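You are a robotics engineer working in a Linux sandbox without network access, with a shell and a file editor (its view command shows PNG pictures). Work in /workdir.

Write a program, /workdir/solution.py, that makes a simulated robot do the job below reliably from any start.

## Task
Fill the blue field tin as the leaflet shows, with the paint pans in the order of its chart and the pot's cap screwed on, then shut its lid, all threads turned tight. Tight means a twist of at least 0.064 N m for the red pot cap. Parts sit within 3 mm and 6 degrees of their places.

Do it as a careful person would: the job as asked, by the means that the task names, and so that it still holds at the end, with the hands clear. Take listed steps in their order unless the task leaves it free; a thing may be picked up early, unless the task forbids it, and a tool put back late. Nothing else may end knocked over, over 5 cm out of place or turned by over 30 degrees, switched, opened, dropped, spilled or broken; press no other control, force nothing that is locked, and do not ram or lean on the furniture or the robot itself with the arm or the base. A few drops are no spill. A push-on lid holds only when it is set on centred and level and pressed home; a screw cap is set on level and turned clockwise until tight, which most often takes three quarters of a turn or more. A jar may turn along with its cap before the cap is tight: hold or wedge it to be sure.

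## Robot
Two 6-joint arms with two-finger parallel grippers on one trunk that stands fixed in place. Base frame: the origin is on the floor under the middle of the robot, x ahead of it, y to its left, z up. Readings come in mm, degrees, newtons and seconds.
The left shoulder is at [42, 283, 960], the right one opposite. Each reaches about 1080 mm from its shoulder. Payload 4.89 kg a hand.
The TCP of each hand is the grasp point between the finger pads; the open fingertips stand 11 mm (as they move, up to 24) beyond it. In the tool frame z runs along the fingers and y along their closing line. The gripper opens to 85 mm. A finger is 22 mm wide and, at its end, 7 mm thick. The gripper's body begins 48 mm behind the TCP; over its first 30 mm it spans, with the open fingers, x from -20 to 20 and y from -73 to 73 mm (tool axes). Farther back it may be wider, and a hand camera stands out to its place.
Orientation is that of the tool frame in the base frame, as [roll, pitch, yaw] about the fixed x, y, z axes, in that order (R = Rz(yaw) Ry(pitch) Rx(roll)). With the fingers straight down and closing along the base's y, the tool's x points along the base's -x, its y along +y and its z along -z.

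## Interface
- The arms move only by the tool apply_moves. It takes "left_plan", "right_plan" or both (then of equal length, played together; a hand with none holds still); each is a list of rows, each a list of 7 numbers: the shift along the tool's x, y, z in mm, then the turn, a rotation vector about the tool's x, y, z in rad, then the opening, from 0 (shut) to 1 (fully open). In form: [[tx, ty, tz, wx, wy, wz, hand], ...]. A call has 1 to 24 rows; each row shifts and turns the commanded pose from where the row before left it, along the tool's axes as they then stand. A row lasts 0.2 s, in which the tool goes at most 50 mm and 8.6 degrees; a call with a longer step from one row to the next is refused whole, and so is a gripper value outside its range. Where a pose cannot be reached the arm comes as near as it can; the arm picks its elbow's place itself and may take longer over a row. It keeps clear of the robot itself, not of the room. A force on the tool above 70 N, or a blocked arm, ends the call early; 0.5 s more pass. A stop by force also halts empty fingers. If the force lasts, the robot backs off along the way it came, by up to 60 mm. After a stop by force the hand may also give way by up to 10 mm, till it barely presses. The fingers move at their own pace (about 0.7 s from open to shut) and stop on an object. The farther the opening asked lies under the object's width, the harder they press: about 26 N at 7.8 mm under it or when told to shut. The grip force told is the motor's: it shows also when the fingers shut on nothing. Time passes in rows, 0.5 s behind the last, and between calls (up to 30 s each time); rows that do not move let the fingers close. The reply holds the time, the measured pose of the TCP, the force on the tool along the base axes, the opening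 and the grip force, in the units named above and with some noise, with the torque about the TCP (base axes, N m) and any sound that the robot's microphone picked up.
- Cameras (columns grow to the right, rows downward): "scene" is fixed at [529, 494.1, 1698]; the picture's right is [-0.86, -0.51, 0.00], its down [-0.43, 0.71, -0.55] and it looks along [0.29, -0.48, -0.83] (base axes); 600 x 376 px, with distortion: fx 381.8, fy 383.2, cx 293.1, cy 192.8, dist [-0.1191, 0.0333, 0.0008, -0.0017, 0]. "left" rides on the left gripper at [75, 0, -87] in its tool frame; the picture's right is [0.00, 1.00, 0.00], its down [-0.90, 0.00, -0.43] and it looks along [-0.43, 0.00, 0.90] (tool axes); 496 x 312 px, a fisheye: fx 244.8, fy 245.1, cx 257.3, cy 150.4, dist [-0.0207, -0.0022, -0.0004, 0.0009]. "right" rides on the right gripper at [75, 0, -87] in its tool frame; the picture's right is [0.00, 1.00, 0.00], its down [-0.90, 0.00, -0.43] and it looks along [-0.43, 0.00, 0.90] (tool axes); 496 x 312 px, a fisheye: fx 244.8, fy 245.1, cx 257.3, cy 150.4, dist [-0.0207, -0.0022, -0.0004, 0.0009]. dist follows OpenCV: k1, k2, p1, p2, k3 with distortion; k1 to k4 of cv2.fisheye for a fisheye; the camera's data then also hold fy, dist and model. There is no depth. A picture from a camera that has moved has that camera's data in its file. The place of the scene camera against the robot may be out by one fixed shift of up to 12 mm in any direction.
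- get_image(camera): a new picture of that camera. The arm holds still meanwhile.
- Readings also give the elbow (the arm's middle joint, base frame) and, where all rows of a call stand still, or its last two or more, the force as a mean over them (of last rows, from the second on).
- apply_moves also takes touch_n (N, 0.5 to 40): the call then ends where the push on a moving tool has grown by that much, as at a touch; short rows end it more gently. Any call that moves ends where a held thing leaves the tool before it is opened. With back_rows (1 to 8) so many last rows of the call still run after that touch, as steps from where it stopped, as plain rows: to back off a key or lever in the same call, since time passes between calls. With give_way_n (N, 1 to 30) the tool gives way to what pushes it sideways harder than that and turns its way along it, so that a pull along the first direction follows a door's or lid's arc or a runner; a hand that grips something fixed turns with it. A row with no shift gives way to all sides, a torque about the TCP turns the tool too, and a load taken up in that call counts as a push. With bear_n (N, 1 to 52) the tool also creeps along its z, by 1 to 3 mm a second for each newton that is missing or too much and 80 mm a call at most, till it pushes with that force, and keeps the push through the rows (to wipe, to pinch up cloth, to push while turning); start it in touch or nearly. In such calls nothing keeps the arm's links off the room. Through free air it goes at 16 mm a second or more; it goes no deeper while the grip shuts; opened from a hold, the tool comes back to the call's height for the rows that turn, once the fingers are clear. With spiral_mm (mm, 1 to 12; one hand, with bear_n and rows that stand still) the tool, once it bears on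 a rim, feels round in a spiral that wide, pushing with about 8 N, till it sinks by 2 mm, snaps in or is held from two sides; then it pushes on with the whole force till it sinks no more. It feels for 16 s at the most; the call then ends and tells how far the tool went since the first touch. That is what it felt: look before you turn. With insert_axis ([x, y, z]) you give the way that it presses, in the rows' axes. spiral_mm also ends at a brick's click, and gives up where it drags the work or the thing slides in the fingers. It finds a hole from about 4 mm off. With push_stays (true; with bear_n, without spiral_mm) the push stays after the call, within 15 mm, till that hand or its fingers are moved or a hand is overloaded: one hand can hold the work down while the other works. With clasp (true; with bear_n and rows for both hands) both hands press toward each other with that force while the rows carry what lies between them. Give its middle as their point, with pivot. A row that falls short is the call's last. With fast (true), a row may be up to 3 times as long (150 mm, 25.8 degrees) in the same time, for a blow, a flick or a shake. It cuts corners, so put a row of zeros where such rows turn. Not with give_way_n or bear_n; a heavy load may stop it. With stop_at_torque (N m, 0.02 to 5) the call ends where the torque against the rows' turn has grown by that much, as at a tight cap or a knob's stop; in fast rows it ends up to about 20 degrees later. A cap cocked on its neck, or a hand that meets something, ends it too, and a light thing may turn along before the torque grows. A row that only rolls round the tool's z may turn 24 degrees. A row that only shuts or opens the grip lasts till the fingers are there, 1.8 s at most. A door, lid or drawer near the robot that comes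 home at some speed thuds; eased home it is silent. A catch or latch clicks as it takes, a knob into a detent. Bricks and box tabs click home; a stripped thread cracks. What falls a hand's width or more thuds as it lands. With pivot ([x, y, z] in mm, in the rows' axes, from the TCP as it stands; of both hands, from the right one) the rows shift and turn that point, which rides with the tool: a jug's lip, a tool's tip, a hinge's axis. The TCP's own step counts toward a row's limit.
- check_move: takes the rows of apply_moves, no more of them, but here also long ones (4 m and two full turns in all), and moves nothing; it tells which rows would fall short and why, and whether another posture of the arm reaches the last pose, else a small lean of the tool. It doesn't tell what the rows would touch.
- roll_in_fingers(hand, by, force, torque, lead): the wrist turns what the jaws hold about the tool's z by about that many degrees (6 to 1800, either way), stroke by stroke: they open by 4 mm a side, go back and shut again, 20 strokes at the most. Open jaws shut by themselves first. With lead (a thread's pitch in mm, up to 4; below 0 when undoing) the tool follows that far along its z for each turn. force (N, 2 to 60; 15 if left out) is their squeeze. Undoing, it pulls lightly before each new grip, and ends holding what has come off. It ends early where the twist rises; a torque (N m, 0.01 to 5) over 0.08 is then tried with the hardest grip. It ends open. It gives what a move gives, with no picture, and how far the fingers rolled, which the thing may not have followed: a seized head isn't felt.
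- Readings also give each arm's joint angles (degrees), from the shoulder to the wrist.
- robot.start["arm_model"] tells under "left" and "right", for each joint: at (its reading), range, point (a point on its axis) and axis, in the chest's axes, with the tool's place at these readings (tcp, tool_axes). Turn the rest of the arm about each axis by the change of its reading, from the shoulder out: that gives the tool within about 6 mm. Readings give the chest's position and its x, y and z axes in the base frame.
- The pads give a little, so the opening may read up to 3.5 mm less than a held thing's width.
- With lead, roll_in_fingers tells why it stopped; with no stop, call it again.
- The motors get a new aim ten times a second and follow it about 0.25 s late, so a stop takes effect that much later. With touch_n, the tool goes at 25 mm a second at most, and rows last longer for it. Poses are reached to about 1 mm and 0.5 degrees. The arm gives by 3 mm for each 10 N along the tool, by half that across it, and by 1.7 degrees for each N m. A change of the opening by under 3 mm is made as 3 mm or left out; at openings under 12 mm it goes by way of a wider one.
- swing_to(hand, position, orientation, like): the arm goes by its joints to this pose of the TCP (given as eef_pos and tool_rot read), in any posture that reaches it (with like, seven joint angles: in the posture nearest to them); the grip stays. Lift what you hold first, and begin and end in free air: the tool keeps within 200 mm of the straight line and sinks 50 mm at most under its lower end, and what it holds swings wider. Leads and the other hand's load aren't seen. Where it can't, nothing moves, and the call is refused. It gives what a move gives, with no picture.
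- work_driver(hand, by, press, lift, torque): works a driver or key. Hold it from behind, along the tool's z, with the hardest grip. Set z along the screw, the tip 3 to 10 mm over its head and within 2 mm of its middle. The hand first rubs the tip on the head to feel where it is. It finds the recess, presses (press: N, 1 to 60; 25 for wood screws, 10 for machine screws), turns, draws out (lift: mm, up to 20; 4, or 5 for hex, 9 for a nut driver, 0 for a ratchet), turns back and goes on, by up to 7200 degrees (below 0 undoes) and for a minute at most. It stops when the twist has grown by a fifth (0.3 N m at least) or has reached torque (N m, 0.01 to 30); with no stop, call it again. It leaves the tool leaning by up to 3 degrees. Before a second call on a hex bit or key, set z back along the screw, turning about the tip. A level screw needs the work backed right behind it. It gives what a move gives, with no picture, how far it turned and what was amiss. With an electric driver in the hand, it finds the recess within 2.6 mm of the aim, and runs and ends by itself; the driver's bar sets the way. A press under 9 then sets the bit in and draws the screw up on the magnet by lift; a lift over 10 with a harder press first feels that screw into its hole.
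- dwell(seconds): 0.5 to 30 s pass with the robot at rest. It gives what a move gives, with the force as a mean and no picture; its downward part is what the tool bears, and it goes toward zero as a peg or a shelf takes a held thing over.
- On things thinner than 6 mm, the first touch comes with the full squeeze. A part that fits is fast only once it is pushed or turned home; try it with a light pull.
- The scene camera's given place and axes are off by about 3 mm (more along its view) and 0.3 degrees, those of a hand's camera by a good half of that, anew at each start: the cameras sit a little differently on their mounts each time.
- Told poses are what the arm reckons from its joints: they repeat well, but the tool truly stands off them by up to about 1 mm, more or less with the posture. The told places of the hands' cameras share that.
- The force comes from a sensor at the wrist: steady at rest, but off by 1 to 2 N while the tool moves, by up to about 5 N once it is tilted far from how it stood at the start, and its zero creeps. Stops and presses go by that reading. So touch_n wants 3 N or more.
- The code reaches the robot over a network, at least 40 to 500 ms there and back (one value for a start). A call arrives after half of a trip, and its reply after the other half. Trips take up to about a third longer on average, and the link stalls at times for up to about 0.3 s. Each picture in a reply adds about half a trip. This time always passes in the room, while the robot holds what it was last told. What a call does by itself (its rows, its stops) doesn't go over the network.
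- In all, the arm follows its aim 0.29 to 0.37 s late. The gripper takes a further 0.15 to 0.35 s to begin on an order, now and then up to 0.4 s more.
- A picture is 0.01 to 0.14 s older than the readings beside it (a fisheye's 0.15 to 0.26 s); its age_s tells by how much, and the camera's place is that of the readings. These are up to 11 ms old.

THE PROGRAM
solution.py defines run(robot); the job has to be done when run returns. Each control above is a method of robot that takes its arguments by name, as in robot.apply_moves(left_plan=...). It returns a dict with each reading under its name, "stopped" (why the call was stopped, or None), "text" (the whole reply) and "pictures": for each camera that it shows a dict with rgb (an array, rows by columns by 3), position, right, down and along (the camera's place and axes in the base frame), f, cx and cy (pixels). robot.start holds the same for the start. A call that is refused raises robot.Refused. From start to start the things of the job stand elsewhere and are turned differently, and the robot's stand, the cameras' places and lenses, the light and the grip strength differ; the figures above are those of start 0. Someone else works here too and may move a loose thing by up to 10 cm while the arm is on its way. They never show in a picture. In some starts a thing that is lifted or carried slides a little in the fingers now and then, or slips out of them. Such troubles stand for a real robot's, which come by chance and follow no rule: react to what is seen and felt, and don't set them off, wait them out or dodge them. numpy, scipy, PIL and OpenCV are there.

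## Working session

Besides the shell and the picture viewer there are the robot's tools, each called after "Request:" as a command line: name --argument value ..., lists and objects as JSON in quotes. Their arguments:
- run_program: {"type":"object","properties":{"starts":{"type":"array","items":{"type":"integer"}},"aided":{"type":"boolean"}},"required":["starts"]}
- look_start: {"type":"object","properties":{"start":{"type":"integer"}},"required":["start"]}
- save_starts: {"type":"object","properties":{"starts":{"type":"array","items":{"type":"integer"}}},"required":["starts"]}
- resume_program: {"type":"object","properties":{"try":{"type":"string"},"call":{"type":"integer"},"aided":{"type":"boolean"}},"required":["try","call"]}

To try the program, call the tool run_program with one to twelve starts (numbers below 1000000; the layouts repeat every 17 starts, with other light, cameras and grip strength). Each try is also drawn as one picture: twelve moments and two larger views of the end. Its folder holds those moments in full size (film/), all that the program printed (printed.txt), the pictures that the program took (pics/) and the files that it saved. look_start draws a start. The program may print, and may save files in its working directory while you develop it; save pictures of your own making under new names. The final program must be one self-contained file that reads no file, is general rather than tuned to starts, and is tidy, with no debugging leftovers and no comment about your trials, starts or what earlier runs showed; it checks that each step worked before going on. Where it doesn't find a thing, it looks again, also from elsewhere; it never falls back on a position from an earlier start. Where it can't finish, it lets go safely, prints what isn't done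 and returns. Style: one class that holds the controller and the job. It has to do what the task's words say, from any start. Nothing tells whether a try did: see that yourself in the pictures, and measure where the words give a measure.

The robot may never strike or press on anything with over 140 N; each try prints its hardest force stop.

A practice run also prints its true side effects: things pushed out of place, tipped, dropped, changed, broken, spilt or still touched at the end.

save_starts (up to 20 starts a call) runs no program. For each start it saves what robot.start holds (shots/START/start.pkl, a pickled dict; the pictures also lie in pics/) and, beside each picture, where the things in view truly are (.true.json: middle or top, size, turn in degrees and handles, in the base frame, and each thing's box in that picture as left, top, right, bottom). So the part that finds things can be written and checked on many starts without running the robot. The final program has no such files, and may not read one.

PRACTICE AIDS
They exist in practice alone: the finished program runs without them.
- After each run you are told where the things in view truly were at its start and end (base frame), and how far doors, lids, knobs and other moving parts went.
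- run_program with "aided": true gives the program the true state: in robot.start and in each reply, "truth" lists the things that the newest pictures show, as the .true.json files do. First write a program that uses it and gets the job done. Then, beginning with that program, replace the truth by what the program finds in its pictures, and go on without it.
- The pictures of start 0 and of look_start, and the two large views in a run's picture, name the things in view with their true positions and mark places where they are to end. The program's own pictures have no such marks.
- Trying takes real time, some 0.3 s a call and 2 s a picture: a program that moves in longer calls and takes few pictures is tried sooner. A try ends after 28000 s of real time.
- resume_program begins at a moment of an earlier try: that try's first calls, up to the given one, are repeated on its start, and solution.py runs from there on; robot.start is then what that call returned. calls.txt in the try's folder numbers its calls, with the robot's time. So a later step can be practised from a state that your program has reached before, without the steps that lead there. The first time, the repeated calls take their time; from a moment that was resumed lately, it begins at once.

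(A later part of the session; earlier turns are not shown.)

```bash
cd /workdir && sed -n 1,420p src/job.py
```

```text
HANDS = {"left": 1, "right": -1}
CARRY = 34.0
FOUND = 0.5
STROKE = 80.0
SEATED = 1.3
SQUEEZE = 6.0
TIGHT = 0.11


class Setback(Exception):
    """A step did not go as it should; the text tells what was seen or felt."""


class Packer:
    def __init__(self, robot):
        self.robot = robot
        self.arms = {}
        for name, side in HANDS.items():
            shoulder = np.add(robot.start["chest position"], robot.start["arm_model"][name]["point"][0])
            self.arms[name] = SimpleNamespace(name=name, side=side, shoulder=shoulder, opening=85.0,
                                              error=np.eye(4), level=None, load=None, held=None)
        self.read(robot.start)
        for arm in self.arms.values():
            arm.aim = arm.tool
            arm.mount = inverse(arm.tool) @ camera_pose(robot.start["pictures"][arm.name])
        self.tin = self.mat = self.arm = self.record = None
        self.leaflet, self.fixtures, self.things, self.slots = [], [], [], make_slots()
        self.shut = False

    # ---- moving and looking ----

    def read(self, reply):
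        self.reply = reply
        for name, arm in self.arms.items():
            rotation = Rotation.from_euler("xyz", reply[name + "_tool_rot"], degrees=True).as_matrix()
            arm.tool, arm.width = pose(reply[name + "_eef_pos"], rotation), reply[name + "_grip_width"]
            arm.force, arm.torque = (np.array(reply[name + key]) for key in ("_contact_force", "_ft_torque"))

    def move(self, arm, *path, step=40.0, degrees=8.0, rest=0, **options):
        """Moves the hand through the poses, halting at each. Tells whether it got there without a stop."""
        poses = [arm.aim]
        for k, target in enumerate(path):
            poses += poses[-1:] * (k > 0) + between(poses[-1], target, step, degrees)
        return self.play(arm, poses[1:] + poses[-1:] * rest, **options)

    def play(self, arm, poses, **options):
        """Sends one row for each pose."""
        steps = [untwist(inverse(a) @ b) for a, b in zip([arm.aim] + poses, poses)]
        rows = [[*map(float, d[:3]), *map(float, np.radians(d[3:])), float(arm.opening) / 85] for d in steps]
        for k in range(0, len(rows), 24):
            self.read(self.robot.apply_moves(**{arm.name + "_plan": rows[k:k + 24]}, **options))
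            if self.reply["stopped"] or "out of reach" in self.reply["text"]:
                arm.aim = arm.tool
                return False
        arm.aim = arm.tool if "bear_n" in options else poses[-1]
        return True

    def go(self, arm, *path, **options):
        if not self.move(arm, *path, **options):
            raise Setback(f"the {arm.name} hand did not get through: {self.reply['stopped'] or 'out of reach'}")

    def trim(self, arm):
        """Takes out what the hand is off from its aim."""
        target = arm.aim
        for _ in range(2):
            error = untwist(inverse(arm.tool) @ target)
            if np.linalg.norm(error[:3]) < 0.5 and np.linalg.norm(error[3:]) < 0.7:
                break
            arm.aim = arm.tool
            self.go(arm, target, rest=1)

    def set_grip(self, arm, opening):
        arm.opening = min(85.0, opening)
        self.move(arm, rest=1)

    def look(self, arm):
        picture = self.robot.get_image(camera=arm.name)["pictures"][arm.name]
        view = make_view(picture, camera_pose(picture) @ inverse(arm.mount), arm.width, arm.error)
        view.mat = self.mat and mat_colour(view, self.mat, self.blocks(self.things))
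        self.log(arm, picture)  #dev
        return view

    def look_from(self, arm, T, opening=85.0):
        """Takes a picture from the pose, or from the nearest one that is within reach and clear."""
        arm.opening = opening
        for _ in range(40):
            if not self.reaches(arm, T):
                T = shifted(T, 8 * unit((arm.shoulder - T[:3, 3]) * [1, 1, 0]))
            elif self.tin is not None and gap(moved_boxes(T, gripper_boxes(opening)), self.obstacles(arm.load)) < 8:
                T = shifted(T, 8 * Z)
        self.travel(arm, T)
        return self.look(arm)

    def reaches(self, arm, T):
        """Whether the arm, with its elbow up, reaches a pose with something to spare."""
        z = T[:3, 2]
        wrist = T[:3, 3] - 242 * z - arm.shoulder
        heading = np.arctan2(wrist[1], wrist[0]) + arm.side * np.arcsin(min(1, 133.9 / np.hypot(*wrist[:2])))
        across = np.array([-np.sin(heading), np.cos(heading), 0])
        link = wrist - 99.7 * unit(np.cross(z, across))
        yaw = lean_and_yaw(T)[1]
        return (np.linalg.norm(np.cross(link, across)) < 808 and abs(yaw) < 170
                and abs(yaw - np.degrees(heading)) < 160)

    def blocks(self, things):
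        """The boxes of the tin and of some parts."""
        return np.vstack([moved_boxes(self.tin, TIN_BOXES), *(moved_boxes(t.pose, KINDS[t.kind].box) for t in things)])

    def obstacles(self, *without):
        others = [t for t in self.things if not any(t is w for w in without)]
        return np.vstack([self.blocks(others), *self.fixtures])

    def travel(self, arm, target):
        """Goes to a pose by the first of some ways that keeps the hand and its load clear of everything known."""
        if self.tin is None:
            return self.go(arm, target, rest=2)
        body, world = gripper_boxes(max(arm.opening, arm.width)), self.obstacles(arm.load)
        if arm.load:
            body = np.vstack([body, moved_boxes(arm.held, KINDS[arm.load.kind].box)])

        def clearance(T):
            return gap(moved_boxes(T, body), world)

        def in_front(T):
            return shifted(T, -max(0, apply(inverse(self.tin), T[:3, 3])[0] + 20) * self.tin[:3, 0])

        start = arm.aim
        need = min(6, clearance(start), clearance(target)) - 0.5
        for rise in (None, 0, 30, 70, 130):
            top = max(start[2, 3], target[2, 3]) + (rise or 0)
            a, b = (T if rise is None else pose([*T[:2, 3], top], T[:3, :3]) for T in (start, target))
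            for detour in ([], [in_front(a)], [in_front(b)], [in_front(a), in_front(b)]):
                path = [start, a, *detour, b, target]
                path = [q for p, q in zip(path, path[1:]) if not np.allclose(p, q)] or [target]
                poses = [T for p, q in zip([start] + path, path) for T in between(p, q, 8, 5)]
                if all(clearance(T) > need and (self.reaches(arm, T) or not self.reaches(arm, start)) for T in poses):
                    return self.go(arm, *path, step=30 if arm.load else 40, rest=2)
        raise Setback(f"the {arm.name} hand has no free way")

    def use(self, arm):
        """Makes room for one arm and takes over the height of the mat as that arm has felt it."""
        if self.arm is not None and self.arm is not arm:
            self.travel(self.arm, self.waiting_pose(self.arm))
        self.arm = arm
        if arm.level is not None:
            self.tin[2, 3] = self.mat.pose[2, 3] = arm.level

    def waiting_pose(self, arm):
        return downward([470, self.mat.pose[1, 3] + 450 * arm.side, self.mat.pose[2, 3] + 250])

    def serves(self, arm, point):
        """Whether the hand can work at a point from above without getting near the other, waiting hand."""
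        return (arm.side * apply(inverse(self.mat.pose), point)[1] > -240
                and all(self.reaches(arm, downward(point + z * Z)) for z in (15, 80)))

    # ---- finding things ----

    def in_tin(self, T):
        return bool((np.abs(apply(inverse(self.tin), T[:3, 3])[:2]) < [62, 117]).all())

    def set_tin(self, tin):
        for thing in self.things:
            if self.in_tin(thing.pose):
                thing.pose = tin @ inverse(self.tin) @ thing.pose
        self.tin = tin

    def search_tin(self, arm):
        """Looks for the tin from high up, from several places if need be."""
        height = arm.level or 760
        for x, y in ((640, 60), (600, -40), (700, 150), (520, 60), (720, -60)):
            found = find_tin(self.look_from(arm, downward([x, y * arm.side, height + 320]), arm.opening), height)
            self.note("search tin", found.support)  #dev
            if found.support > FOUND:
                found.pose[2, 3] = arm.level or found.pose[2, 3]
                return self.set_tin(found.pose)
        raise Setback("the tin is not to be seen")

    def track_tin(self, views, spread=3.0, height=0.01):
        """Measures the tin's pose anew, helped by the pans that sit in it; fails if it is not where it was."""
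        seated = [placed(shifted(s.pose, -6.5 * Z), PAINT_EDGES[::2]) for s in self.slots if s.kind == "pan" and s.thing]
        blocks = moved_boxes(pose(-2 * Z), self.blocks(self.things)[len(TIN_BOXES):])
        found = fit(np.vstack([TIN_EDGES, *seated]), self.tin, views, [spread, spread, height, 0.01, 0.01, spread / 2],
                    (5, 3, 2, 1.5, 1, 1), blocks)
        self.note("tin", found.support, untwist(inverse(self.tin) @ found.pose)[[0, 1, 5]])  #dev
        if found.support > FOUND:
            self.set_tin(found.pose)
        return found.support > FOUND

    def calibrate_arm(self, arm):
        """Measures how the hand's camera sits, and feels the height of the tin's floor. Fails if the tin moves."""
        views = []
        for y, z, yaw in ((20, 180, 0), (10, 75, 85), (10, 75, 0), (10, 75, -85)):
            views.append(self.look_from(arm, self.tin @ downward([-20, y * arm.side, z], yaw), 38))
            if not self.track_tin(views[-1:], 6, 5):
                return False
        tin, _, support = calibrate(views, self.tin, False)
        spot = tin @ downward([-27, 0.8, FLOOR + fingertip(38)])
        self.go(arm, shifted(spot, 45 * Z), shifted(spot, 12 * Z), rest=1)
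        touched = not self.move(arm, shifted(spot, -10 * Z), step=1.5, touch_n=4)
        tin[2, 3] = arm.tool[2, 3] - fingertip(arm.width) - FLOOR
        self.go(arm, shifted(spot, 45 * Z))
        self.tin, arm.error, support = calibrate(views, tin, True)
        self.note("calibrated", untwist(self.tin), untwist(arm.error), support)  #dev
        views.append(self.look_from(arm, self.tin @ downward([-30, -30 * arm.side, 140])))
        if not (touched and support > FOUND and self.track_tin(views[-1:])):
            return False
        arm.level, arm.chart = self.tin[2, 3], (self.tin.copy(), [views[0], views[-1]])
        return True

    def survey_views(self, arm, frame, again=0):
        places = ([(-30, 200, 175, 0), (-30, 370, 175, 0), (30, 285, 175, 0)],
                  [(0, 190, 140, -50), (60, 260, 140, 60), (0, 440, 160, 0), (-50, 300, 140, 0)],
                  [(-50, 60, 190, 0), (50, 200, 170, -70), (40, 420, 170, 40), (-60, 480, 200, 0)])[again % 3]
        return [self.look_from(arm, frame @ downward([x, y * arm.side, z], yaw * arm.side)) for x, y, z, yaw in places]

    def take_stock(self, arm, views):
        """Replaces what is known of the loose parts on this arm's side by what the views show."""
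        views, blocks = [v for v in views if v.mat is not None], self.blocks([])
        seen = []
        for view in views:
            for spot in spots(view, self.mat, np.arange(-160, 135, 1.25), arm.side * np.arange(0, 500, 1.25), blocks):
                if spot.width > 8 and 15 < spot.length < 190 and not self.in_tin(pose(spot.point)) and all(
                        np.linalg.norm(spot.point - s.point) > 6 for s in seen):
                    seen.append(spot)
        found = [recognise("brush", brush_guesses(s, self.mat), views, blocks) for s in seen
                 if s.length > 80 and s.width < 35]
        found += [recognise(kind, guesses(kind, s, self.mat), views, blocks) for s in seen if s.length < 62
                  for kind in KINDS if kind != "brush"]
        self.things = [t for t in self.things if self.in_tin(t.pose) or self.nearest_arm(t) is not arm]
        for thing in sorted(found, key=lambda f: -f.evidence):
            if thing.support > FOUND and thing.evidence > 8:
                self.add(thing, views)

    def add(self, thing, views):
        """Takes up a newly seen part, unless something known is in its place."""
        shape = moved_boxes(thing.pose, KINDS[thing.kind].box)
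        if gap(shape, np.vstack([self.blocks(self.things), *self.leaflet])) < -6:
            return
        if thing.kind != "pan" and any(t.kind == thing.kind for t in self.things):
            return
        self.refit(thing, views)
        self.things.append(thing)
        self.note("found", thing.kind, apply(inverse(self.tin), thing.pose[:3, 3]), tilt_of(thing.pose), thing.support)  #dev

    def look_inside(self, arm, side):
        """A record of the tin's contents: two views from above one of its ends."""
        views = [self.look_from(arm, self.tin @ downward([x, 20 * side, 85], -yaw * side))
                 for x, yaw in ((-35, 75), (15, 105))]
        if not self.track_tin(views):
            raise Setback("the tin is not where it was")
        return SimpleNamespace(arm=arm, side=side, tin=self.tin.copy(), views=views)

    def search_inside(self, lost):
        """Looks for a part that has fallen into the tin, where the tin differs from its last record."""
        arm = self.record.arm
        self.use(arm)
        now = self.look_inside(arm, self.record.side)
        spot = new_spot(self.record, now)
        self.note("new spot", spot and (apply(inverse(self.tin), spot.point), spot.length, spot.width))  #dev
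        if spot is not None:
            views = now.views + [self.look_from(arm, downward(spot.point + 75 * Z, yaw)) for yaw in (75 * now.side, 0)]
            found = recognise(lost.kind, fallen_guesses(lost.kind, spot), views, self.blocks(self.things), 3)
            self.note("inside", found.support, found.evidence, untwist(inverse(self.tin) @ found.pose), tilt_of(found.pose))  #dev
            found.paint = lost.paint
            if found.support > FOUND:
                self.add(found, views)

    def refit(self, thing, views):
        """Measures the pose of a lying part anew, helped by what it must be lying on."""
        edges, blocks = KINDS[thing.kind].edges, self.blocks([t for t in self.things if t is not thing])
        reaches = (5, 3, 2, 1.5, 1, 1)
        best = fit(edges, thing.pose, views, [3, 3, 1.5, 4, 4, 6], reaches, blocks)
        thing.flat = thing.kind == "brush"
        if not thing.flat and not self.in_tin(thing.pose):
            best.evidence -= 8 + 0.2 * abs(best.evidence)
            for T, flat in [*rests(thing.kind, best.pose, self.mat), *rests(thing.kind, thing.pose, self.mat)]:
                found = fit(edges, T, views, [3, 3, 0.1, 0.1, 0.1, 6] if flat else [3, 3, 0.3, 2, 2, 6], reaches, blocks)
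                found.evidence += 5 * flat
                if found.evidence > best.evidence:
                    best, thing.flat = found, flat
        thing.pose, thing.support = best.pose, best.support
        paint = paint_of(thing.pose, views, blocks)
        thing.paint = thing.paint if paint is None else paint

    def nearest_arm(self, thing):
        return self.arms["left" if apply(inverse(self.mat.pose), thing.pose[:3, 3])[1] > 0 else "right"]

    def prepare(self):
        """Finds the tin, the mat, the leaflet and the parts, and reads the chart in the lid."""
        left, right = self.arms.values()
        for arm in (right, left):
            self.go(arm, downward([460, 420 * arm.side, 1040]))
        self.search_tin(left)
        frame, surveys = self.tin @ pose(40 * X), {}
        for arm in (left, right):
            self.arm = arm
            for attempt in itertools.count():
                if self.calibrate_arm(arm):
                    break
                if attempt == 3:
                    raise Setback("the tin could not be measured")
                self.search_tin(arm)
            surveys[arm.name] = self.survey_views(arm, frame)
            if arm is left:
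                self.travel(arm, frame @ downward([-90, 340, 175]))
        views, blocks = sum(surveys.values(), []), self.blocks([])
        self.mat = SimpleNamespace(pose=frame, half=np.array([90, 330]))
        for view in views:
            view.mat = mat_colour(view, self.mat, blocks)
        self.mat = find_mat(views, frame, blocks)
        self.mat.pose[2, 3] = right.level
        self.leaflet = leaflet_boxes(views, self.mat, blocks)
        self.fixtures = [box(-400, 600, -900, 900, -50, -MAT_THICKNESS, self.mat.pose),
                         box(*np.c_[-self.mat.half, self.mat.half].ravel(), -MAT_THICKNESS, 0, self.mat.pose),
                         *self.leaflet]
        for arm in (left, right):
            self.mat.pose[2, 3] = arm.level
            self.take_stock(arm, surveys[arm.name])
        self.read_chart()
        self.use(right)
        self.record = self.look_inside(right, -1)
        for thing in self.things:
            if thing.kind == "brush":
                self.fixtures += [box(x - 4, x + 4, -12, 12, -12, 3, thing.pose) for x in (-50, 50)]

    def read_chart(self):
        for slot, (x, y, z) in zip(self.slots, SWATCHES):
            colours = []
            for tin, views in (arm.chart for arm in self.arms.values()):
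                for view in views:
                    view.mat = mat_colour(view, self.mat, moved_boxes(tin, TIN_BOXES))
                colours.append(face_colour(tin @ lid_pose(LID_OPEN) @ pose([x, y, 0]), z, -1, views))
            colours = [c for c in colours if c is not None]
            if not colours:
                raise Setback("the chart in the lid could not be read")
            slot.swatch = np.mean(colours, axis=0)

    def part_for(self, slot):
        """The loose part that belongs in a slot; pans are shared out by their likeness to the chart."""
        loose = [t for t in self.things if t.kind == slot.kind and not any(s.thing is t for s in self.slots)]
        if slot.kind != "pan" or not loose:
            return loose[0] if loose else None
        empty = [s for s in self.slots if s.kind == "pan" and s.thing is None]
        gaps = np.array([[min(5, colour_gap(t.paint, s.swatch)) for t in loose] for s in empty])
        for i, j in zip(*linear_sum_assignment(gaps ** 2 - [4 * t.support for t in loose])):
            if empty[i] is slot and gaps[i, j] < 4:
                self.note("colour gap", gaps[i, j], np.sort(gaps[i])[:2])  #dev
                return loose[j]

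    # ---- planning ----

    def awkwardness(self, arm, T, opening, world, wanted, exits):
        """A cost for having the hand at a pose and leaving it by the given shifts; infinite if it cannot be done."""
        if lean_of(T) > 60 or not all(self.reaches(arm, shifted(T, d)) for d in (0, *exits)):
            return np.inf
        body = gripper_boxes(opening)
        clearance = min(gap(moved_boxes(shifted(T, d), body), world) for d in (0, *exits))
        if clearance < 0.3:
            return np.inf
        return 3 * max(0, wanted - clearance) + 0.1 * lean_of(T) + 0.005 * abs(lean_and_yaw(T)[1])

    def best_goal(self, arm, grip, width, goals, world):
        """The best of the poses, each with a cost, in which a part held by that grip could be set down."""
        best = (np.inf, None)
        for cost, goal in goals:
            cost += 0.05 * lean_of(goal @ grip)
            if cost + 0.1 * lean_of(goal @ grip) < best[0]:
                cost += self.awkwardness(arm, goal @ grip, width + 5, world, 2, [15 * Z, 32 * Z])
                best = min(best, (cost, goal), key=lambda b: b[0])
        return best

    def plan(self, arm, thing, goals, crosswise, under=None):
        """The best way to take a part so that it can be set down in one of the goals; None if there is none."""
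        kind, world = KINDS[thing.kind], self.obstacles(thing)
        world_at_goal = self.obstacles(thing, under)
        options = [(cost + 0.1 * lean_of(thing.pose @ S @ grip), n, S, grip, width)
                   for n, (cost, grip, width) in enumerate(grasps(thing.kind, crosswise)) for S in kind.alike
                   if lean_of(thing.pose @ S @ grip) <= 60]
        best, places = SimpleNamespace(cost=np.inf), {}
        for cost, n, S, grip, width in sorted(options, key=lambda o: o[0]):
            if cost >= best.cost:
                break
            if n not in places:
                places[n] = self.best_goal(arm, grip, width, goals, world_at_goal)
            T = thing.pose @ S @ grip
            cost += places[n][0] - 0.1 * lean_of(T)
            for margin, extra in ((14, 0), (8, 2), (4, 5)):
                if cost + extra < best.cost:
                    total = cost + extra + self.awkwardness(arm, T, width + margin, world, 3,
                                                            [-20 * T[:3, 2], -45 * T[:3, 2], 20 * Z, 40 * Z])
                    if total < best.cost:
                        best = SimpleNamespace(cost=total, turned=S, grip=grip, width=width, opening=width + margin,
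                                               goal=places[n][1])
        return best if best.cost < np.inf else None

    def goals(self, slot):
        place = self.tin @ slot.pose
        if slot.kind == "cap":
            place[:2, 3] = apply(self.under(slot).pose, 12 * Z)[:2]
        return [(0, place @ S) for S in KINDS[slot.kind].alike]

    def under(self, slot):
        """The pot, for the slot of the cap."""
        return next(s.thing for s in self.slots if s.kind == "pot") if slot.kind == "cap" else None

    def free_spot(self, arm, thing, slot):
        """A place on the mat with room to set a part down, from which an arm can take it on to its slot."""
        world = np.vstack([self.blocks([t for t in self.things if t is not thing]), *self.fixtures[2:]])
        takers = [a for a in self.arms.values() if self.serves(a, apply(self.tin, slot.pose[:3, 3]))]
        points = grid(self.mat.pose, np.arange(-80, 61, 10.0), arm.side * np.arange(100, 331, 10.0), 0).reshape(-1, 3)
        return max(points, key=lambda p: (self.serves(arm, p), any(self.serves(a, p) for a in takers),
                                          min(70, gap(box(-1, 1, -1, 1, 0, 99, pose(p))[None], world))
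                                          - 0.02 * np.linalg.norm(p - thing.pose[:3, 3])))

    def staging_goals(self, arm, thing, slot, attitudes):
        """Poses in which to set a part aside; from a slant it drops onto its nearest face by itself."""
        spot, goals = self.free_spot(arm, thing, slot), []
        for slant, axis, yaw, attitude in itertools.product((0, 15, 30), (X, -X, Y, -Y), range(0, 360, 30), attitudes):
```

```bash
cd /workdir && sed -n 420,765p src/job.py
```

```text
        for slant, axis, yaw, attitude in itertools.product((0, 15, 30), (X, -X, Y, -Y), range(0, 360, 30), attitudes):
            if slant or axis is X:
                R = turn(Z, yaw) @ turn(axis, slant) @ attitude
                goals.append((0.15 * slant, pose(spot + half_height(thing.kind, R) * Z, R)))
        return goals

    # ---- handling ----

    def direct_plan(self, arm, thing, slot):
        return self.plan(arm, thing, self.goals(slot), False, self.under(slot))

    def choose_arm(self, thing, slot):
        """The nearer arm, unless only the other one can take the part straight to its slot."""
        near = self.nearest_arm(thing)
        far = next(a for a in self.arms.values() if a is not near)
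        if self.serves(far, thing.pose[:3, 3]) and not self.direct_plan(near, thing, slot):
            return far if self.direct_plan(far, thing, slot) else near
        return near

    def choose_plan(self, arm, thing, slot):
        """A plan to take a part to its slot or, where one grip cannot do that, to a place from which it can be done."""
        plan = self.direct_plan(arm, thing, slot)
        direct = plan is not None
        for attitudes in ([np.eye(3)], [ON_SIDE, ON_SIDE.T]):
            plan = plan or self.plan(arm, thing, self.staging_goals(arm, thing, slot, attitudes), True)
        if plan is None:
            raise Setback(f"the {slot.name} cannot be taken where it lies")
        plan.direct = direct
        self.note("PLAN", slot.name, arm.name, direct, plan.cost, "flat" * thing.flat, np.r_[lean_and_yaw(thing.pose @ plan.turned @ plan.grip)], np.r_[lean_and_yaw(plan.goal @ plan.grip)], plan.opening, inverse(plan.grip)[:3, 3])  #dev
        return plan

    def approach(self, arm, thing, slot):
        """Brings the hand over a part, looking again from near by. Gives the plan for taking it."""
        views = []

        def measure():
            before = thing.pose
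            self.refit(thing, views)
            change = np.linalg.norm(untwist(inverse(before) @ thing.pose).reshape(2, 3), axis=1)
            self.note("close look", thing.support, "flat" * thing.flat, tilt_of(thing.pose), untwist(inverse(before) @ thing.pose))  #dev
            if thing.support < FOUND - 0.05 or change[0] > 10:
                raise Setback(f"the {slot.name} is not where it was")
            if self.part_for(slot) is not thing:
                raise Setback(f"from near by the {slot.name} has another colour")
            return (change < [3, 5]).all()

        if not thing.flat:
            views += [self.look_from(arm, downward(thing.pose[:3, 3] + 85 * Z, yaw), 50) for yaw in (70, -70)]
            measure()
        for _ in range(3):
            plan = self.choose_plan(arm, thing, slot)
            arm.opening = plan.opening
            self.travel(arm, backed_off(thing.pose @ plan.turned @ plan.grip, 45))
            views.append(self.look(arm))
            if measure():
                return plan
        raise Setback(f"the {slot.name} cannot be measured")

    def pick(self, arm, thing, plan):
        target = thing.pose @ plan.turned @ plan.grip
        self.go(arm, backed_off(target, 18))
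        self.go(arm, target, step=4, touch_n=6)
        self.trim(arm)
        self.set_grip(arm, plan.width - SQUEEZE)
        self.note("gripped", arm.width, self.reply[arm.name + "_grasp_force"], untwist(inverse(target) @ arm.tool))  #dev
        if not (self.holds(arm) and plan.width - SQUEEZE < arm.width < plan.width + 3):
            self.set_grip(arm, plan.opening)
            raise Setback(f"the fingers did not shut well on the {thing.kind}")
        off = (inverse(arm.tool) @ target)[:3, 3]
        arm.load, arm.held = thing, shifted(inverse(plan.grip), off * [1, 0, 1])
        rise = self.tin[2, 3] + CARRY + half_height(thing.kind, thing.pose[:3, :3]) - thing.pose[2, 3]
        self.go(arm, shifted(arm.aim, max(rise, 15) * Z), step=15, rest=2)
        self.track_load(arm, self.look(arm))

    def holds(self, arm):
        return self.reply[arm.name + "_grasp_force"] > 1 and arm.width > arm.opening + 0.3

    def track_load(self, arm, view):
        """Measures how the held part sits between the fingers."""
        thing, frame = arm.load, view.tool
        down = -frame[2, :3] * [1, 0, 1]
        best = None
        for slid, swung in ((0, 0), (4, 0), (8, 0), (0, 15), (0, -15), (4, 15), (4, -15)):
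            start = frame @ pose(arm.held[:3, 3] + slid * down, turn(Y, swung) @ arm.held[:3, :3])
            found = fit(KINDS[thing.kind].edges, start, [view], [2, 0.4, 0.5, 0.5, 3, 1], (5, 3, 2, 1.5, 1, 1),
                        axes=frame[:3, :3])
            if best is None or found.evidence > best.evidence + 4:
                best = found
        self.note("held", best.support, untwist(inverse(frame) @ best.pose @ inverse(pose(rotation=arm.held[:3, :3]))) - [*arm.held[:3, 3], 0, 0, 0])  #dev
        if best.support < FOUND - 0.15:
            raise Setback("the part is not between the fingers as it should be")
        thing.pose, arm.held = best.pose, inverse(frame) @ best.pose

    def lower(self, arm, target, beyond=3.0):
        """Lowers the load over the target till it touches."""
        self.go(arm, pose([*target[:2, 3], arm.aim[2, 3]], target[:3, :3]))
        if self.move(arm, shifted(target, 7 * Z), step=5, touch_n=5):
            self.trim(arm)
            self.move(arm, shifted(target, -beyond * Z), step=1.5, touch_n=4)

    def press_in(self, arm, target):
        """Presses the load into its place. Where it stays on a rim, the side push of the rim's bevel or else the
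        torque tells which way it has to go. Gives how far above the target it ends."""
        aim, press = target, KINDS[arm.load.kind].press
        for attempt in range(3):
            if attempt:
                self.go(arm, shifted(arm.aim, 5 * Z), step=3)
            self.lower(arm, aim)
            touch = arm.tool[:3, 3] - target[:3, 3]  #dev
            force, torque = arm.force, arm.torque
            self.move(arm, rest=9, bear_n=press)
            if not self.holds(arm):
                raise Setback(f"the {arm.load.kind} has slipped out of the fingers")
            force, torque, height = arm.force - force, arm.torque - torque, arm.tool[2, 3] - target[2, 3]
            self.note("pressed", touch, arm.tool[:3, 3] - target[:3, 3], force, 100 * torque, lean_and_yaw(target)[1])  #dev
            if height < SEATED:
                break
            side_push = force * [1, 1, 0]
            way = 0.8 * unit(side_push) if np.linalg.norm(side_push) > 0.2 * press else 1.6 * unit(np.cross(torque, Z))
            aim = pose([*arm.tool[:2, 3], target[2, 3]] + way, target[:3, :3])
        return height

    def release(self, arm, rise=35.0):
        arm.load.pose = arm.tool @ arm.held
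        self.set_grip(arm, arm.opening + SQUEEZE + 5)
        arm.load = None
        self.go(arm, shifted(arm.aim, rise * Z), step=10, rest=2)

    def seat_for(self, arm, slot):
        """The pose of the hand that puts its load into the slot."""
        grip, goals = inverse(arm.held), []
        for _, goal in self.goals(slot):
            yaw = lean_and_yaw(goal @ grip)[1]
            wanted = lean_and_yaw(arm.aim)[1] if self.in_tin(arm.aim) else 0 if slot.kind == "cap" else yaw
            goals.append((0.2 * abs(yaw - wanted), goal))
        _, goal = self.best_goal(arm, grip, arm.width, goals, self.obstacles(arm.load, self.under(slot)))
        if goal is None:
            raise Setback(f"the {slot.name} does not go in as it is held")
        return goal @ grip

    def hover(self, arm, slot):
        """Brings the load over its slot, and measures both in one picture."""
        rise = max(CARRY - slot.pose[2, 3] + KINDS[slot.kind].size[2] / 2, 18)
        for _ in range(3):
            self.travel(arm, shifted(self.seat_for(arm, slot), rise * Z))
            view = self.look(arm)
            self.track_load(arm, view)
            if self.track_tin([view]):
                return
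            self.search_tin(arm)
        raise Setback("the tin cannot be measured")

    def insert(self, arm, thing, slot):
        for attempt in range(2):
            if attempt:
                self.go(arm, shifted(arm.aim, 20 * Z), step=10)
            self.hover(arm, slot)
            height = self.press_in(arm, self.seat_for(arm, slot))
            if height < SEATED or slot.kind == "cap" and height < 3:
                break
        if height > 6:
            raise Setback(f"the {slot.name} does not go down into its place")
        if slot.kind == "cap":
            self.screw(arm)
        self.release(arm)
        side = np.sign(slot.pose[1, 3] if abs(slot.pose[1, 3]) > 20 else -lean_and_yaw(arm.aim)[1])
        record = self.look_inside(arm, side or 1)
        self.check(thing, slot, record.views)
        if slot.thing is not None:
            self.record = record

    def turn_cap(self, arm, degrees, rest=0, **options):
        """Turns the held cap clockwise about its axis while bearing on it. Tells whether nothing stopped that."""
        axis = pose(apply(arm.tool, arm.held[:3, 3]))
        angles = np.linspace(0, degrees, int(np.ceil(abs(degrees) / 7)) + 1)[1:]
        path = [axis @ pose(rotation=turn(Z, -a)) @ inverse(axis) @ arm.aim for a in angles]
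        return self.play(arm, path + path[-1:] * rest, bear_n=8, **options)

    def screw(self, arm):
        """Screws the held cap on, stroke by stroke. Once it gets stiff, small steps go on till the twist is tight."""
        width, free = KINDS["cap"].size[0], arm.torque[2]
        for _ in range(10):
            if not self.turn_cap(arm, lean_and_yaw(arm.aim)[1] + STROKE, stop_at_torque=0.06):
                self.note("stiff", arm.tool[:3, 3] - self.tin[:3, 3], lean_and_yaw(arm.tool)[1], 100 * arm.torque)  #dev
                for _ in range(10):
                    self.turn_cap(arm, 3, rest=4)
                    self.note("step", lean_and_yaw(arm.tool)[1], arm.force, 100 * arm.torque, 100 * free)  #dev
                    if arm.torque[2] - free > TIGHT:
                        return
            self.note("stroke", arm.tool[:3, 3] - self.tin[:3, 3], lean_and_yaw(arm.tool)[1], arm.force, 100 * arm.torque)  #dev
            self.set_grip(arm, width + 10)
            self.go(arm, downward([*arm.tool[:2, 3], self.tin[2, 3] + 24.5 + fingertip(width)], STROKE))
            self.trim(arm)
            free = arm.torque[2]
            self.set_grip(arm, width - SQUEEZE)
            arm.held[:2, 3] = 0
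        raise Setback("the cap does not get tight")

    def check(self, thing, slot, views):
        """Measures a part that was put into a slot, and marks the slot as filled only if it sits well."""
        kind = KINDS[thing.kind]
        goal = min((T for _, T in self.goals(slot)), key=lambda T: np.linalg.norm(untwist(inverse(T) @ thing.pose)))
        goal = shifted(goal, -THREAD * Z * (slot.kind == "cap"))
        blocks = self.blocks([t for t in self.things if t is not thing and t is not self.under(slot)])
        found = None
        for start in [goal] + [goal @ pose(2 * Z, turn(axis, 12)) for axis in (X, -X, Y, -Y)]:
            other = fit(kind.edges, start, views, [2, 2, 2, 6, 6, 4], (4, 3, 2, 1.5, 1, 1), blocks)
            if found is None or other.evidence > found.evidence + 4:
                found = other
        off = untwist(inverse(goal) @ found.pose)
        if slot.kind == "brush":
            off[3] = 0
        self.note("check", slot.name, found.support, off)  #dev
        sits = np.linalg.norm(off[:3]) < 2.6 and np.linalg.norm(off[3:6 if kind.turns else 5]) < 5
        slot.thing = thing if sits and found.support > FOUND else None
        thing.pose, thing.flat = (goal, True) if slot.thing else (found.pose, False)
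        if found.support < FOUND:
            raise Setback(f"the {slot.name} is not to be seen in its place")

    def set_aside(self, arm, goal):
        target = goal @ inverse(arm.held)
        self.travel(arm, shifted(target, CARRY * Z))
        self.lower(arm, target, 8)
        self.release(arm)

    def bring(self, thing, slot):
        arm = self.choose_arm(thing, slot)
        self.use(arm)
        plan = self.approach(arm, thing, slot)
        self.pick(arm, thing, plan)
        if plan.direct:
            self.insert(arm, thing, slot)
        else:
            self.set_aside(arm, plan.goal)
            self.take_stock(arm, self.survey_views(arm, self.mat.pose))

    def let_go(self, arm, slot):
        """After a setback: draws the hand back, and puts down on the mat whatever it still holds."""
        thing = arm.load
        if thing is not None:
            thing.pose = arm.tool @ arm.held
            if not self.holds(arm):
                arm.load = None
        self.move(arm, backed_off(arm.tool, 20), shifted(backed_off(arm.tool, 20), 20 * Z), step=10, touch_n=10)
        if arm.load is not None:
            R = (downward([0, 0, 0]) @ arm.held)[:3, :3]
            self.set_aside(arm, pose(self.free_spot(arm, thing, slot) + half_height(thing.kind, R) * Z, R))

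    def look_round(self, arm, again):
        """Looks anew at the tin and at this arm's side of the table."""
        self.use(arm)
        if not self.track_tin([self.look_from(arm, self.tin @ downward([-30, 20 * arm.side, 170]))]):
            self.search_tin(arm)
        self.take_stock(arm, self.survey_views(arm, self.mat.pose, again))

    def find_again(self, slot, lost, again):
        """Looks for a slot's part, first where it was last known to be and then everywhere else."""
        near = self.nearest_arm(lost) if lost else self.arm
        places = [near, *(a for a in self.arms.values() if a is not near)]
        if lost is not None:
            places.insert(0 if self.in_tin(lost.pose) else 1, None)
            self.things = [t for t in self.things if t is not lost]
        for arm in places:
            if arm is None:
                self.search_inside(lost)
            else:
                self.look_round(arm, again)
            if self.part_for(slot) is not None:
                return

    def fill(self, slot):
        """Puts the slot's part in, with a fresh look after each setback."""
        last, upset, searches = None, False, 0
        for _ in range(16):
            try:
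                if upset:
                    self.let_go(self.arm, slot)
                if upset or self.part_for(slot) is None:
                    self.find_again(slot, last, searches)
                upset = False
                if self.part_for(slot) is None:
                    searches += 1
                    if searches > 3:
                        break
                else:
                    last = self.part_for(slot)
                    self.bring(last, slot)
            except Setback as setback:
                print(f"Trying again: {setback}.")
                self.note("SETBACK", setback)  #dev
                upset = True
            if slot.thing is not None:
                return
        self.let_go(self.arm, slot)
        raise Setback(f"the {slot.name} could not be {'put in' if last else 'found'}")

    def inspect(self):
        """Checks once more all that is in the tin."""
        side = self.record.side
        views = self.record.views + self.look_inside(self.arm, -side).views
        for slot in self.slots:
            if slot.thing is not None:
                self.check(slot.thing, slot, views)

    def shut_lid(self):
        """Takes the lid's edge loosely between the jaws, eases it down, and feels whether it is home."""
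        arm = min(self.arms.values(), key=lambda a: np.linalg.norm(a.shoulder - self.tin[:3, 3]))
        self.use(arm)
        for _ in range(3):
            self.track_tin([self.look_from(arm, self.tin @ downward([-30, 0, 170]), LID_JAWS)])
            path = [self.tin @ lid_hold(a, arm.side)
                    for a in (*np.linspace(LID_OPEN + 5, 65, 9), 55, 47, 39, 31, 22, 17, 12, 8, 4, 1.5)]
            path = [backed_off(path[0], 55), *path, shifted(path[-1], -25 * self.tin[:3, 0])]
            self.travel(arm, path[0])
            through = self.play(arm, [T for a, b in zip(path, path[1:]) for T in between(a, b, 5, 4)], touch_n=8)
            self.go(arm, backed_off(arm.aim, 20 if through else 55), shifted(backed_off(arm.aim, 55), 40 * Z), step=15)
            spot = self.tin @ downward([-45, 0, LID_TOP + fingertip(0)], 90 * arm.side)
            arm.opening = 0
            self.go(arm, shifted(spot, 110 * Z), rest=2)
            if not self.move(arm, shifted(spot, -5 * Z), step=5, touch_n=4):
                self.move(arm, rest=8, bear_n=6)
            height = arm.tool[2, 3] - spot[2, 3]
            self.note("lid", through, height)  #dev
            self.go(arm, shifted(spot, 110 * Z))
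            if abs(height) < 2:
                self.shut = True
                return
        raise Setback("the lid does not shut")

    def park(self):
        for arm in sorted(self.arms.values(), key=lambda a: a is not self.arm):
            if self.mat is not None:
                self.travel(arm, self.waiting_pose(arm))

    def run(self):
        self.prepare()
        for slot in self.slots[:-1]:
            self.fill(slot)
            self.save(slot.name)  #dev
        self.inspect()
        for slot in self.slots:
            if slot.thing is None:
                self.fill(slot)
        self.save("all")  #dev
        self.shut_lid()
        self.park()
```

```bash
cd /workdir && sed -n 374,413p src/core.py; cat src/dev.py; cat my/n.sh; cat my/t.py; cat my/ed.py; cat my/a3.py
```

```text
def brush_edges():
    along_x = pose([0, 0, 5.5], turn(Y, 90))
    rows = []
    for z0, z1, colour in ((-20, 80, BLUE), (-76, -40, WHITE)):
        barrel = solid(circle(5.5), z0, z1, colour, 5, 0)
        rows.append(barrel[barrel[:, 5] > 0.5])
    for z, way, colour in ((85, 1, BLUE), (-20, -1, BLUE), (-40, 1, WHITE)):
        point, tangent, out = loop(circle(5.5), z, 2, 0)
        rows.append(edge_rows(point, tangent, way * Z, out, 0 * Z, colour))
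    return placed(along_x, np.vstack(rows))


ON_SIDE, ON_END, UPSIDE_DOWN = turn(X, 90), turn(Y, 90), turn(X, 180)


def make_kind(size, turns, attitudes, reach_down, press, *edges):
    """A kind of part. Its frame lies in its middle, with x along its length. `turns` is how often it looks the same in
    one turn about z (0 if round), `attitudes` are the ways it can lie other than upright, `reach_down` is how far
    below its middle the fingertips go and `press` is the push that takes it into its place."""
    half = np.array(size) / 2
    return SimpleNamespace(size=2 * half, turns=turns, attitudes=attitudes, reach_down=reach_down, press=press,
                           edges=placed(pose(-half[2] * Z), np.vstack(edges)), box=box(*np.c_[-half, half].ravel()),
                           alike=[pose(rotation=turn(Z, a)) for a in range(0, 360, 360 // (turns or 24))])


PAINT_EDGES = patch(rectangle(13.75, 8.25), 12.5, -WHITE)
KINDS = {
    "pan": make_kind((30, 19, 13), 2, (ON_SIDE, ON_END, UPSIDE_DOWN), 0.3, 15,
                     PAINT_EDGES, solid(rectangle(15.1, 9.6), 0.8, 13, WHITE)),
    "sponge": make_kind((32, 22, 16), 2, (ON_SIDE, ON_END), 1.5, 3,
                        solid(rectangle(15.9, 10.75), 1.0, 15.2, YELLOW, 2, 2)),
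    "dish": make_kind((36, 36, 14), 0, (), 0.8, 12,
                      solid(circle(18.1), 0.8, 14, WHITE), patch(circle(15.3), 14, -WHITE)),
    "pot": make_kind((32, 32, 24), 4, (ON_SIDE,), 5.5, 15,
                     solid(rectangle(16.1, 16.1), 0.6, 15.6, BLUE, 2, 2), patch(circle(8.75), 24, -BRIGHT)),
    "cap": make_kind((28, 28, 12), 0, (ON_SIDE,), 2.0, 10, solid(circle(14), 0.3, 11.7, RED)),
    "brush": make_kind((170, 11, 11), 1, (), 3.0, 10, brush_edges()),
}
MAT_THICKNESS = 8.0



import pickle, time, os, traceback
np.set_printoptions(precision=1, suppress=True, linewidth=200)
T0 = time.time(); LOG = []; OUT = []; CALLS = [0]
def _note(self, *a):
    OUT.append('%4d %5.0f ' % (CALLS[0], self.reply.get('clock', 0)) + 'p%-3d ' % (len(LOG) - 1) + ' '.join('%.2f' % x if isinstance(x, float) else str(x).replace('array', '').replace('np.float64', '') for x in a))
def _log(self, arm, picture):
    LOG.append(dict(pic=picture, h=arm.name, w=arm.width, error=arm.error, mount=arm.mount, call=CALLS[0], truth=self.robot.truth, tin=self.tin, held=arm.held if arm.load else None,
                    things=[(t.kind, t.pose, t is arm.load) for t in self.things], mat=self.mat))
def _save(self, name):
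    os.makedirs('state', exist_ok=True)
    for a in self.arms.values(): a.chart = None
    pickle.dump({k: v for k, v in vars(self).items() if k != 'robot'}, open('state/%d.pkl' % CALLS[0], 'wb')); self.note('SAVED', name)
Packer.note, Packer.log, Packer.save = _note, _log, _save
class Spy:
    def __init__(s, r): s.r = r; s.start = r.start; s.Refused = r.Refused; s.truth = None
    def __getattr__(s, n):
        f = getattr(s.r, n)
        def g(**k):
            r = f(**k); CALLS[0] += 1; s.truth = r.get('truth')
            if r.get('stopped') and 'as much as was asked' not in r['stopped'] or 'sound' in r['text'].lower() or 'heard' in r['text'].lower(): OUT.append('%4d      REPLY %s' % (CALLS[0], ' | '.join(l for l in r['text'].split('\n') if not l.startswith(('left_', 'right_', 'chest', 'clock')))[:400]))
            return r
        return g
def run(robot):
    spy = Spy(robot)
    try:
        if RESUME:
            job = Packer.__new__(Packer); vars(job).update(pickle.load(open(RESUME[0], 'rb'))); job.robot = spy; CALLS[0] = RESUME[1]
            RESUME[2](job)
        else:
            job = Packer(spy); job.run()
    except Exception:
        OUT.append(traceback.format_exc()); print(traceback.format_exc()[-600:])
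    finally:
        pickle.dump(LOG, open('log.pkl', 'wb')); open('notes.txt', 'w').write('\n'.join(OUT) + '\n')
        print('real %.0f s, %d calls, %d pictures' % (time.time() - T0, CALLS[0], len(LOG)))
RESUME = None
grep -v "found\|colour gap\|SAVED" runs/$1*/notes.txt | sed 's/stopped in row//; s/the commanded pose.*//' | cut -c1-${2:-170}
import sys,pickle,json; sys.path.insert(0,'src')
from core import *
def V(run,n,mount=np.eye(4),w=None):
    d=pickle.load(open(f'{run}/{n}.pkl','rb'))
    p=d["pic"]; told=pose(p["position"],np.array([p["right"],p["down"],p["along"]]).T)
    return make_view(p,told@inverse(NOM),w or d.get("w",36),mount)
def overlay(v,edges,k=3,mask=None,win=None,reach=1.5):
    im=cv2.resize(v.rgb[:,:,::-1],None,fx=k,fy=k,interpolation=cv2.INTER_CUBIC)
    m=match(v,edges,reach,mask or ())
    if len(m[0]):
        for p,o,t in zip(project(v,m[0]),m[2],m[3]):
            c=(0,255,0) if t>.5 and abs(o)<.8 else (0,0,255) if t>.5 else (255,0,255)
            cv2.circle(im,tuple(np.round(((p+.5)*k-.5)*4).astype(int)),4,c,-1,shift=2)
    if win is not None:
        u=project(v,win[0]); r=win[1]; im=np.pad(im,((r*k,r*k),(r*k,r*k),(0,0)))
        u=np.clip(u,0,[495,311]); a,b=int(u[0]*k),int(u[1]*k); im=im[b:b+2*r*k,a:a+2*r*k]
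    return im
def tile(ims,n):
    ims=list(ims)
    while len(ims)%n: ims.append(np.zeros_like(ims[0]))
    return np.vstack([np.hstack(ims[i:i+n]) for i in range(0,len(ims),n)])
np.set_printoptions(precision=2,suppress=True,linewidth=200)
NOM=pose([75,0,-87],turn(Y,-25.5)@turn(Z,90))
CAL=pickle.load(open('my/cal.pkl','rb'))
TINE=np.vstack([hollow(rectangle(58.4,113.5),4,13.4,WHITE,5,8),(lambda o:o[o[:,0]<60])(solid(rectangle(61.3,116.2),0.8,13.4,-WHITE,5,8))])
def rect(v,T,xr,yr,z,res):
    x,y=np.meshgrid(np.arange(xr[1],xr[0],-res),np.arange(yr[1],yr[0],-res),indexing='ij')
    u=project(v,apply(T,np.stack([x,y,0*x+z],-1))).astype(np.float32)
    return cv2.remap(v.rgb.astype(np.float32),u[...,0],u[...,1],cv2.INTER_CUBIC),sample(v.mask,u)
def ticks(im,xr,yr,res,step=10):
    im=np.ascontiguousarray(np.clip(im,0,255).astype(np.uint8)[:,:,::-1])
    for y in range(-500,500,step):
        for x in range(-500,500,step):
            u,v=int(round((yr[1]-y)/res)),int(round((xr[1]-x)/res))
            if 0<=u<im.shape[1] and 0<=v<im.shape[0]:
                im[max(v-1,0):v+2,u]=im[v,max(u-1,0):u+2]=(0,0,255)
                if v<step/res: cv2.putText(im,str(y),(u-10,12),0,.4,(0,200,255),1)
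                if u<step/res: cv2.putText(im,str(x),(2,v+4),0,.4,(0,200,255),1)
    return im
def bundle(edges_of,x,sd,items,reaches=(3,2,1.5,1,1,1),show=False):
    """items: list of (view, mask); edges_of(x,i) gives world edges for item i"""
    x0=np.array(x,float); x=x0.copy(); sd=np.array(sd,float)
    for reach in reaches:
        Js,os,ts=[],[],[]
        for i,(v,m) in enumerate(items):
            E=edges_of(x,i); r=match(v,E,reach,v.mask if m is None else m)
            if r is None: continue
            p,n,o,t=r; idx=np.array([np.argmin(np.abs(E[:,:3]-a).sum(1)) for a in p])
            J=np.stack([(n*(edges_of(x+1e-4*e,i)[idx,:3]-p)).sum(1)/1e-4 for e in np.eye(len(x))],1)
            Js.append(J); os.append(o); ts.append(t)
        J,o,t=np.vstack(Js),np.concatenate(os),np.concatenate(ts); d=0*x
        for _ in range(4):
            w=t/(1+((o-J@d)/reach)**2)**2; H=(J.T*w)@J+np.diag(1/sd**2); d=np.linalg.solve(H,J.T@(w*o)-(x-x0)/sd**2)
        x=x+d
        if show: print(reach,x,np.median(np.abs(o-J@d)))
    return x,np.sqrt(np.diag(np.linalg.inv(H))),np.median(np.abs(o-J@d))
def tin_views():
    views=[]
    for key,(T,M) in CAL.items():
        h='left' if key.endswith('left') else 'right'; run=key[:-len(h)]
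        names=[f'tin{k}' for k in (0,1,2,3,4,5,6,7,8,9,10,11,12,13)] if '004' in key else [f'{h}_tin{k}' for k in range(3)]
        for n in names:
            v=V(run,n,M,85 if '004' in key else None); T2,s=fit(TINE,T,[v],[.3,.1,.01,.01,.01,.1],(1,1)); views.append((v,T2))
    return views

def load(run):
    D=pickle.load(open(run+'/data.pkl','rb')); out=[]; T={}
    for l in D['log']:
        a=D['arms'][l['h']]; v=make_view(l['pic'],camera_pose(l['pic'])@inverse(a['mount']),l['w'],a['error']); v.h=l['h']; v.tag=l['tag']; v.truth=l['truth']; v.log=l; out.append(v)
        for t in l['truth'] or []: T[t['name']]=t
    for t in D['truth'] or []: T.setdefault(t['name'],t)
    return out,D['arms'],T

def LOG(run):
    import glob
    run=glob.glob(f'runs/{run}*')[0] if not run.startswith('runs') else run
    out=[]
    for l in pickle.load(open(run+'/log.pkl','rb')):
        v=make_view(l['pic'],camera_pose(l['pic'])@inverse(l['mount']),l['w'],l['error']); v.l=l; out.append(v)
        v.mat=l['mat'] and mat_colour(v,l['mat'],np.vstack([moved_boxes(l['tin'],TIN_BOXES)]+[moved_boxes(P,KINDS[k].box) for k,P,h in l['things']]))
    return out
def show(v,k=2,tin=False,win=None,things=True):
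    l=v.l; E=[placed(v.tool@l['held'] if held else T,KINDS[kind].edges) for kind,T,held in l['things']] if things else []
    if tin: E.append(placed(l['tin'],TIN_EDGES))
    if not E: E=[placed(pose([0,0,9000]),TIN_EDGES)]
    return overlay(v,np.vstack(E),k,win=win)
import re
def replace_def(path, name, new, method=False):
    s=open(path).read(); ind='    ' if method else ''
    m=re.search(r'^%sdef %s\(.*?(?=^\n*(?:%s)(?:def |class |# ----|[A-Z_]+(?:, [A-Z_]+)* = )|\Z)'%(ind,name,ind+'|' if method else ''),s,re.S|re.M) if False else None
    i=s.index('\n%sdef %s('%(ind,name))+1
    lines=s[i:].split('\n'); n=1
    while n<len(lines) and (lines[n]=='' or lines[n].startswith(ind+' ')): n+=1
    while lines[n-1]=='': n-=1
    j=i+len('\n'.join(lines[:n]))
    open(path,'w').write(s[:i]+new.strip('\n')+s[j:])
def core(name,new): replace_def('src/core.py',name,new)
def job(name,new): replace_def('src/job.py',name,new,True)
def sub(path,a,b,n=1):
    path='src/%s.py'%path; s=open(path).read(); assert s.count(a)>=1,a; assert n==0 or s.count(a)==n,(s.count(a),a); open(path,'w').write(s.replace(a,b))
import sys; sys.path.insert(0,'my')
from t import *
L=LOG(sys.argv[1]); idx=eval(sys.argv[2]); n=int(sys.argv[3])
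ims=[]
for i in idx:
    if i<len(L):
        im=np.ascontiguousarray(L[i].rgb[:,:,::-1]); cv2.putText(im,str(i),(5,20),0,.6,(0,255,255),1); ims.append(im)
cv2.imwrite('pics/a3.png',tile(ims,n))
```

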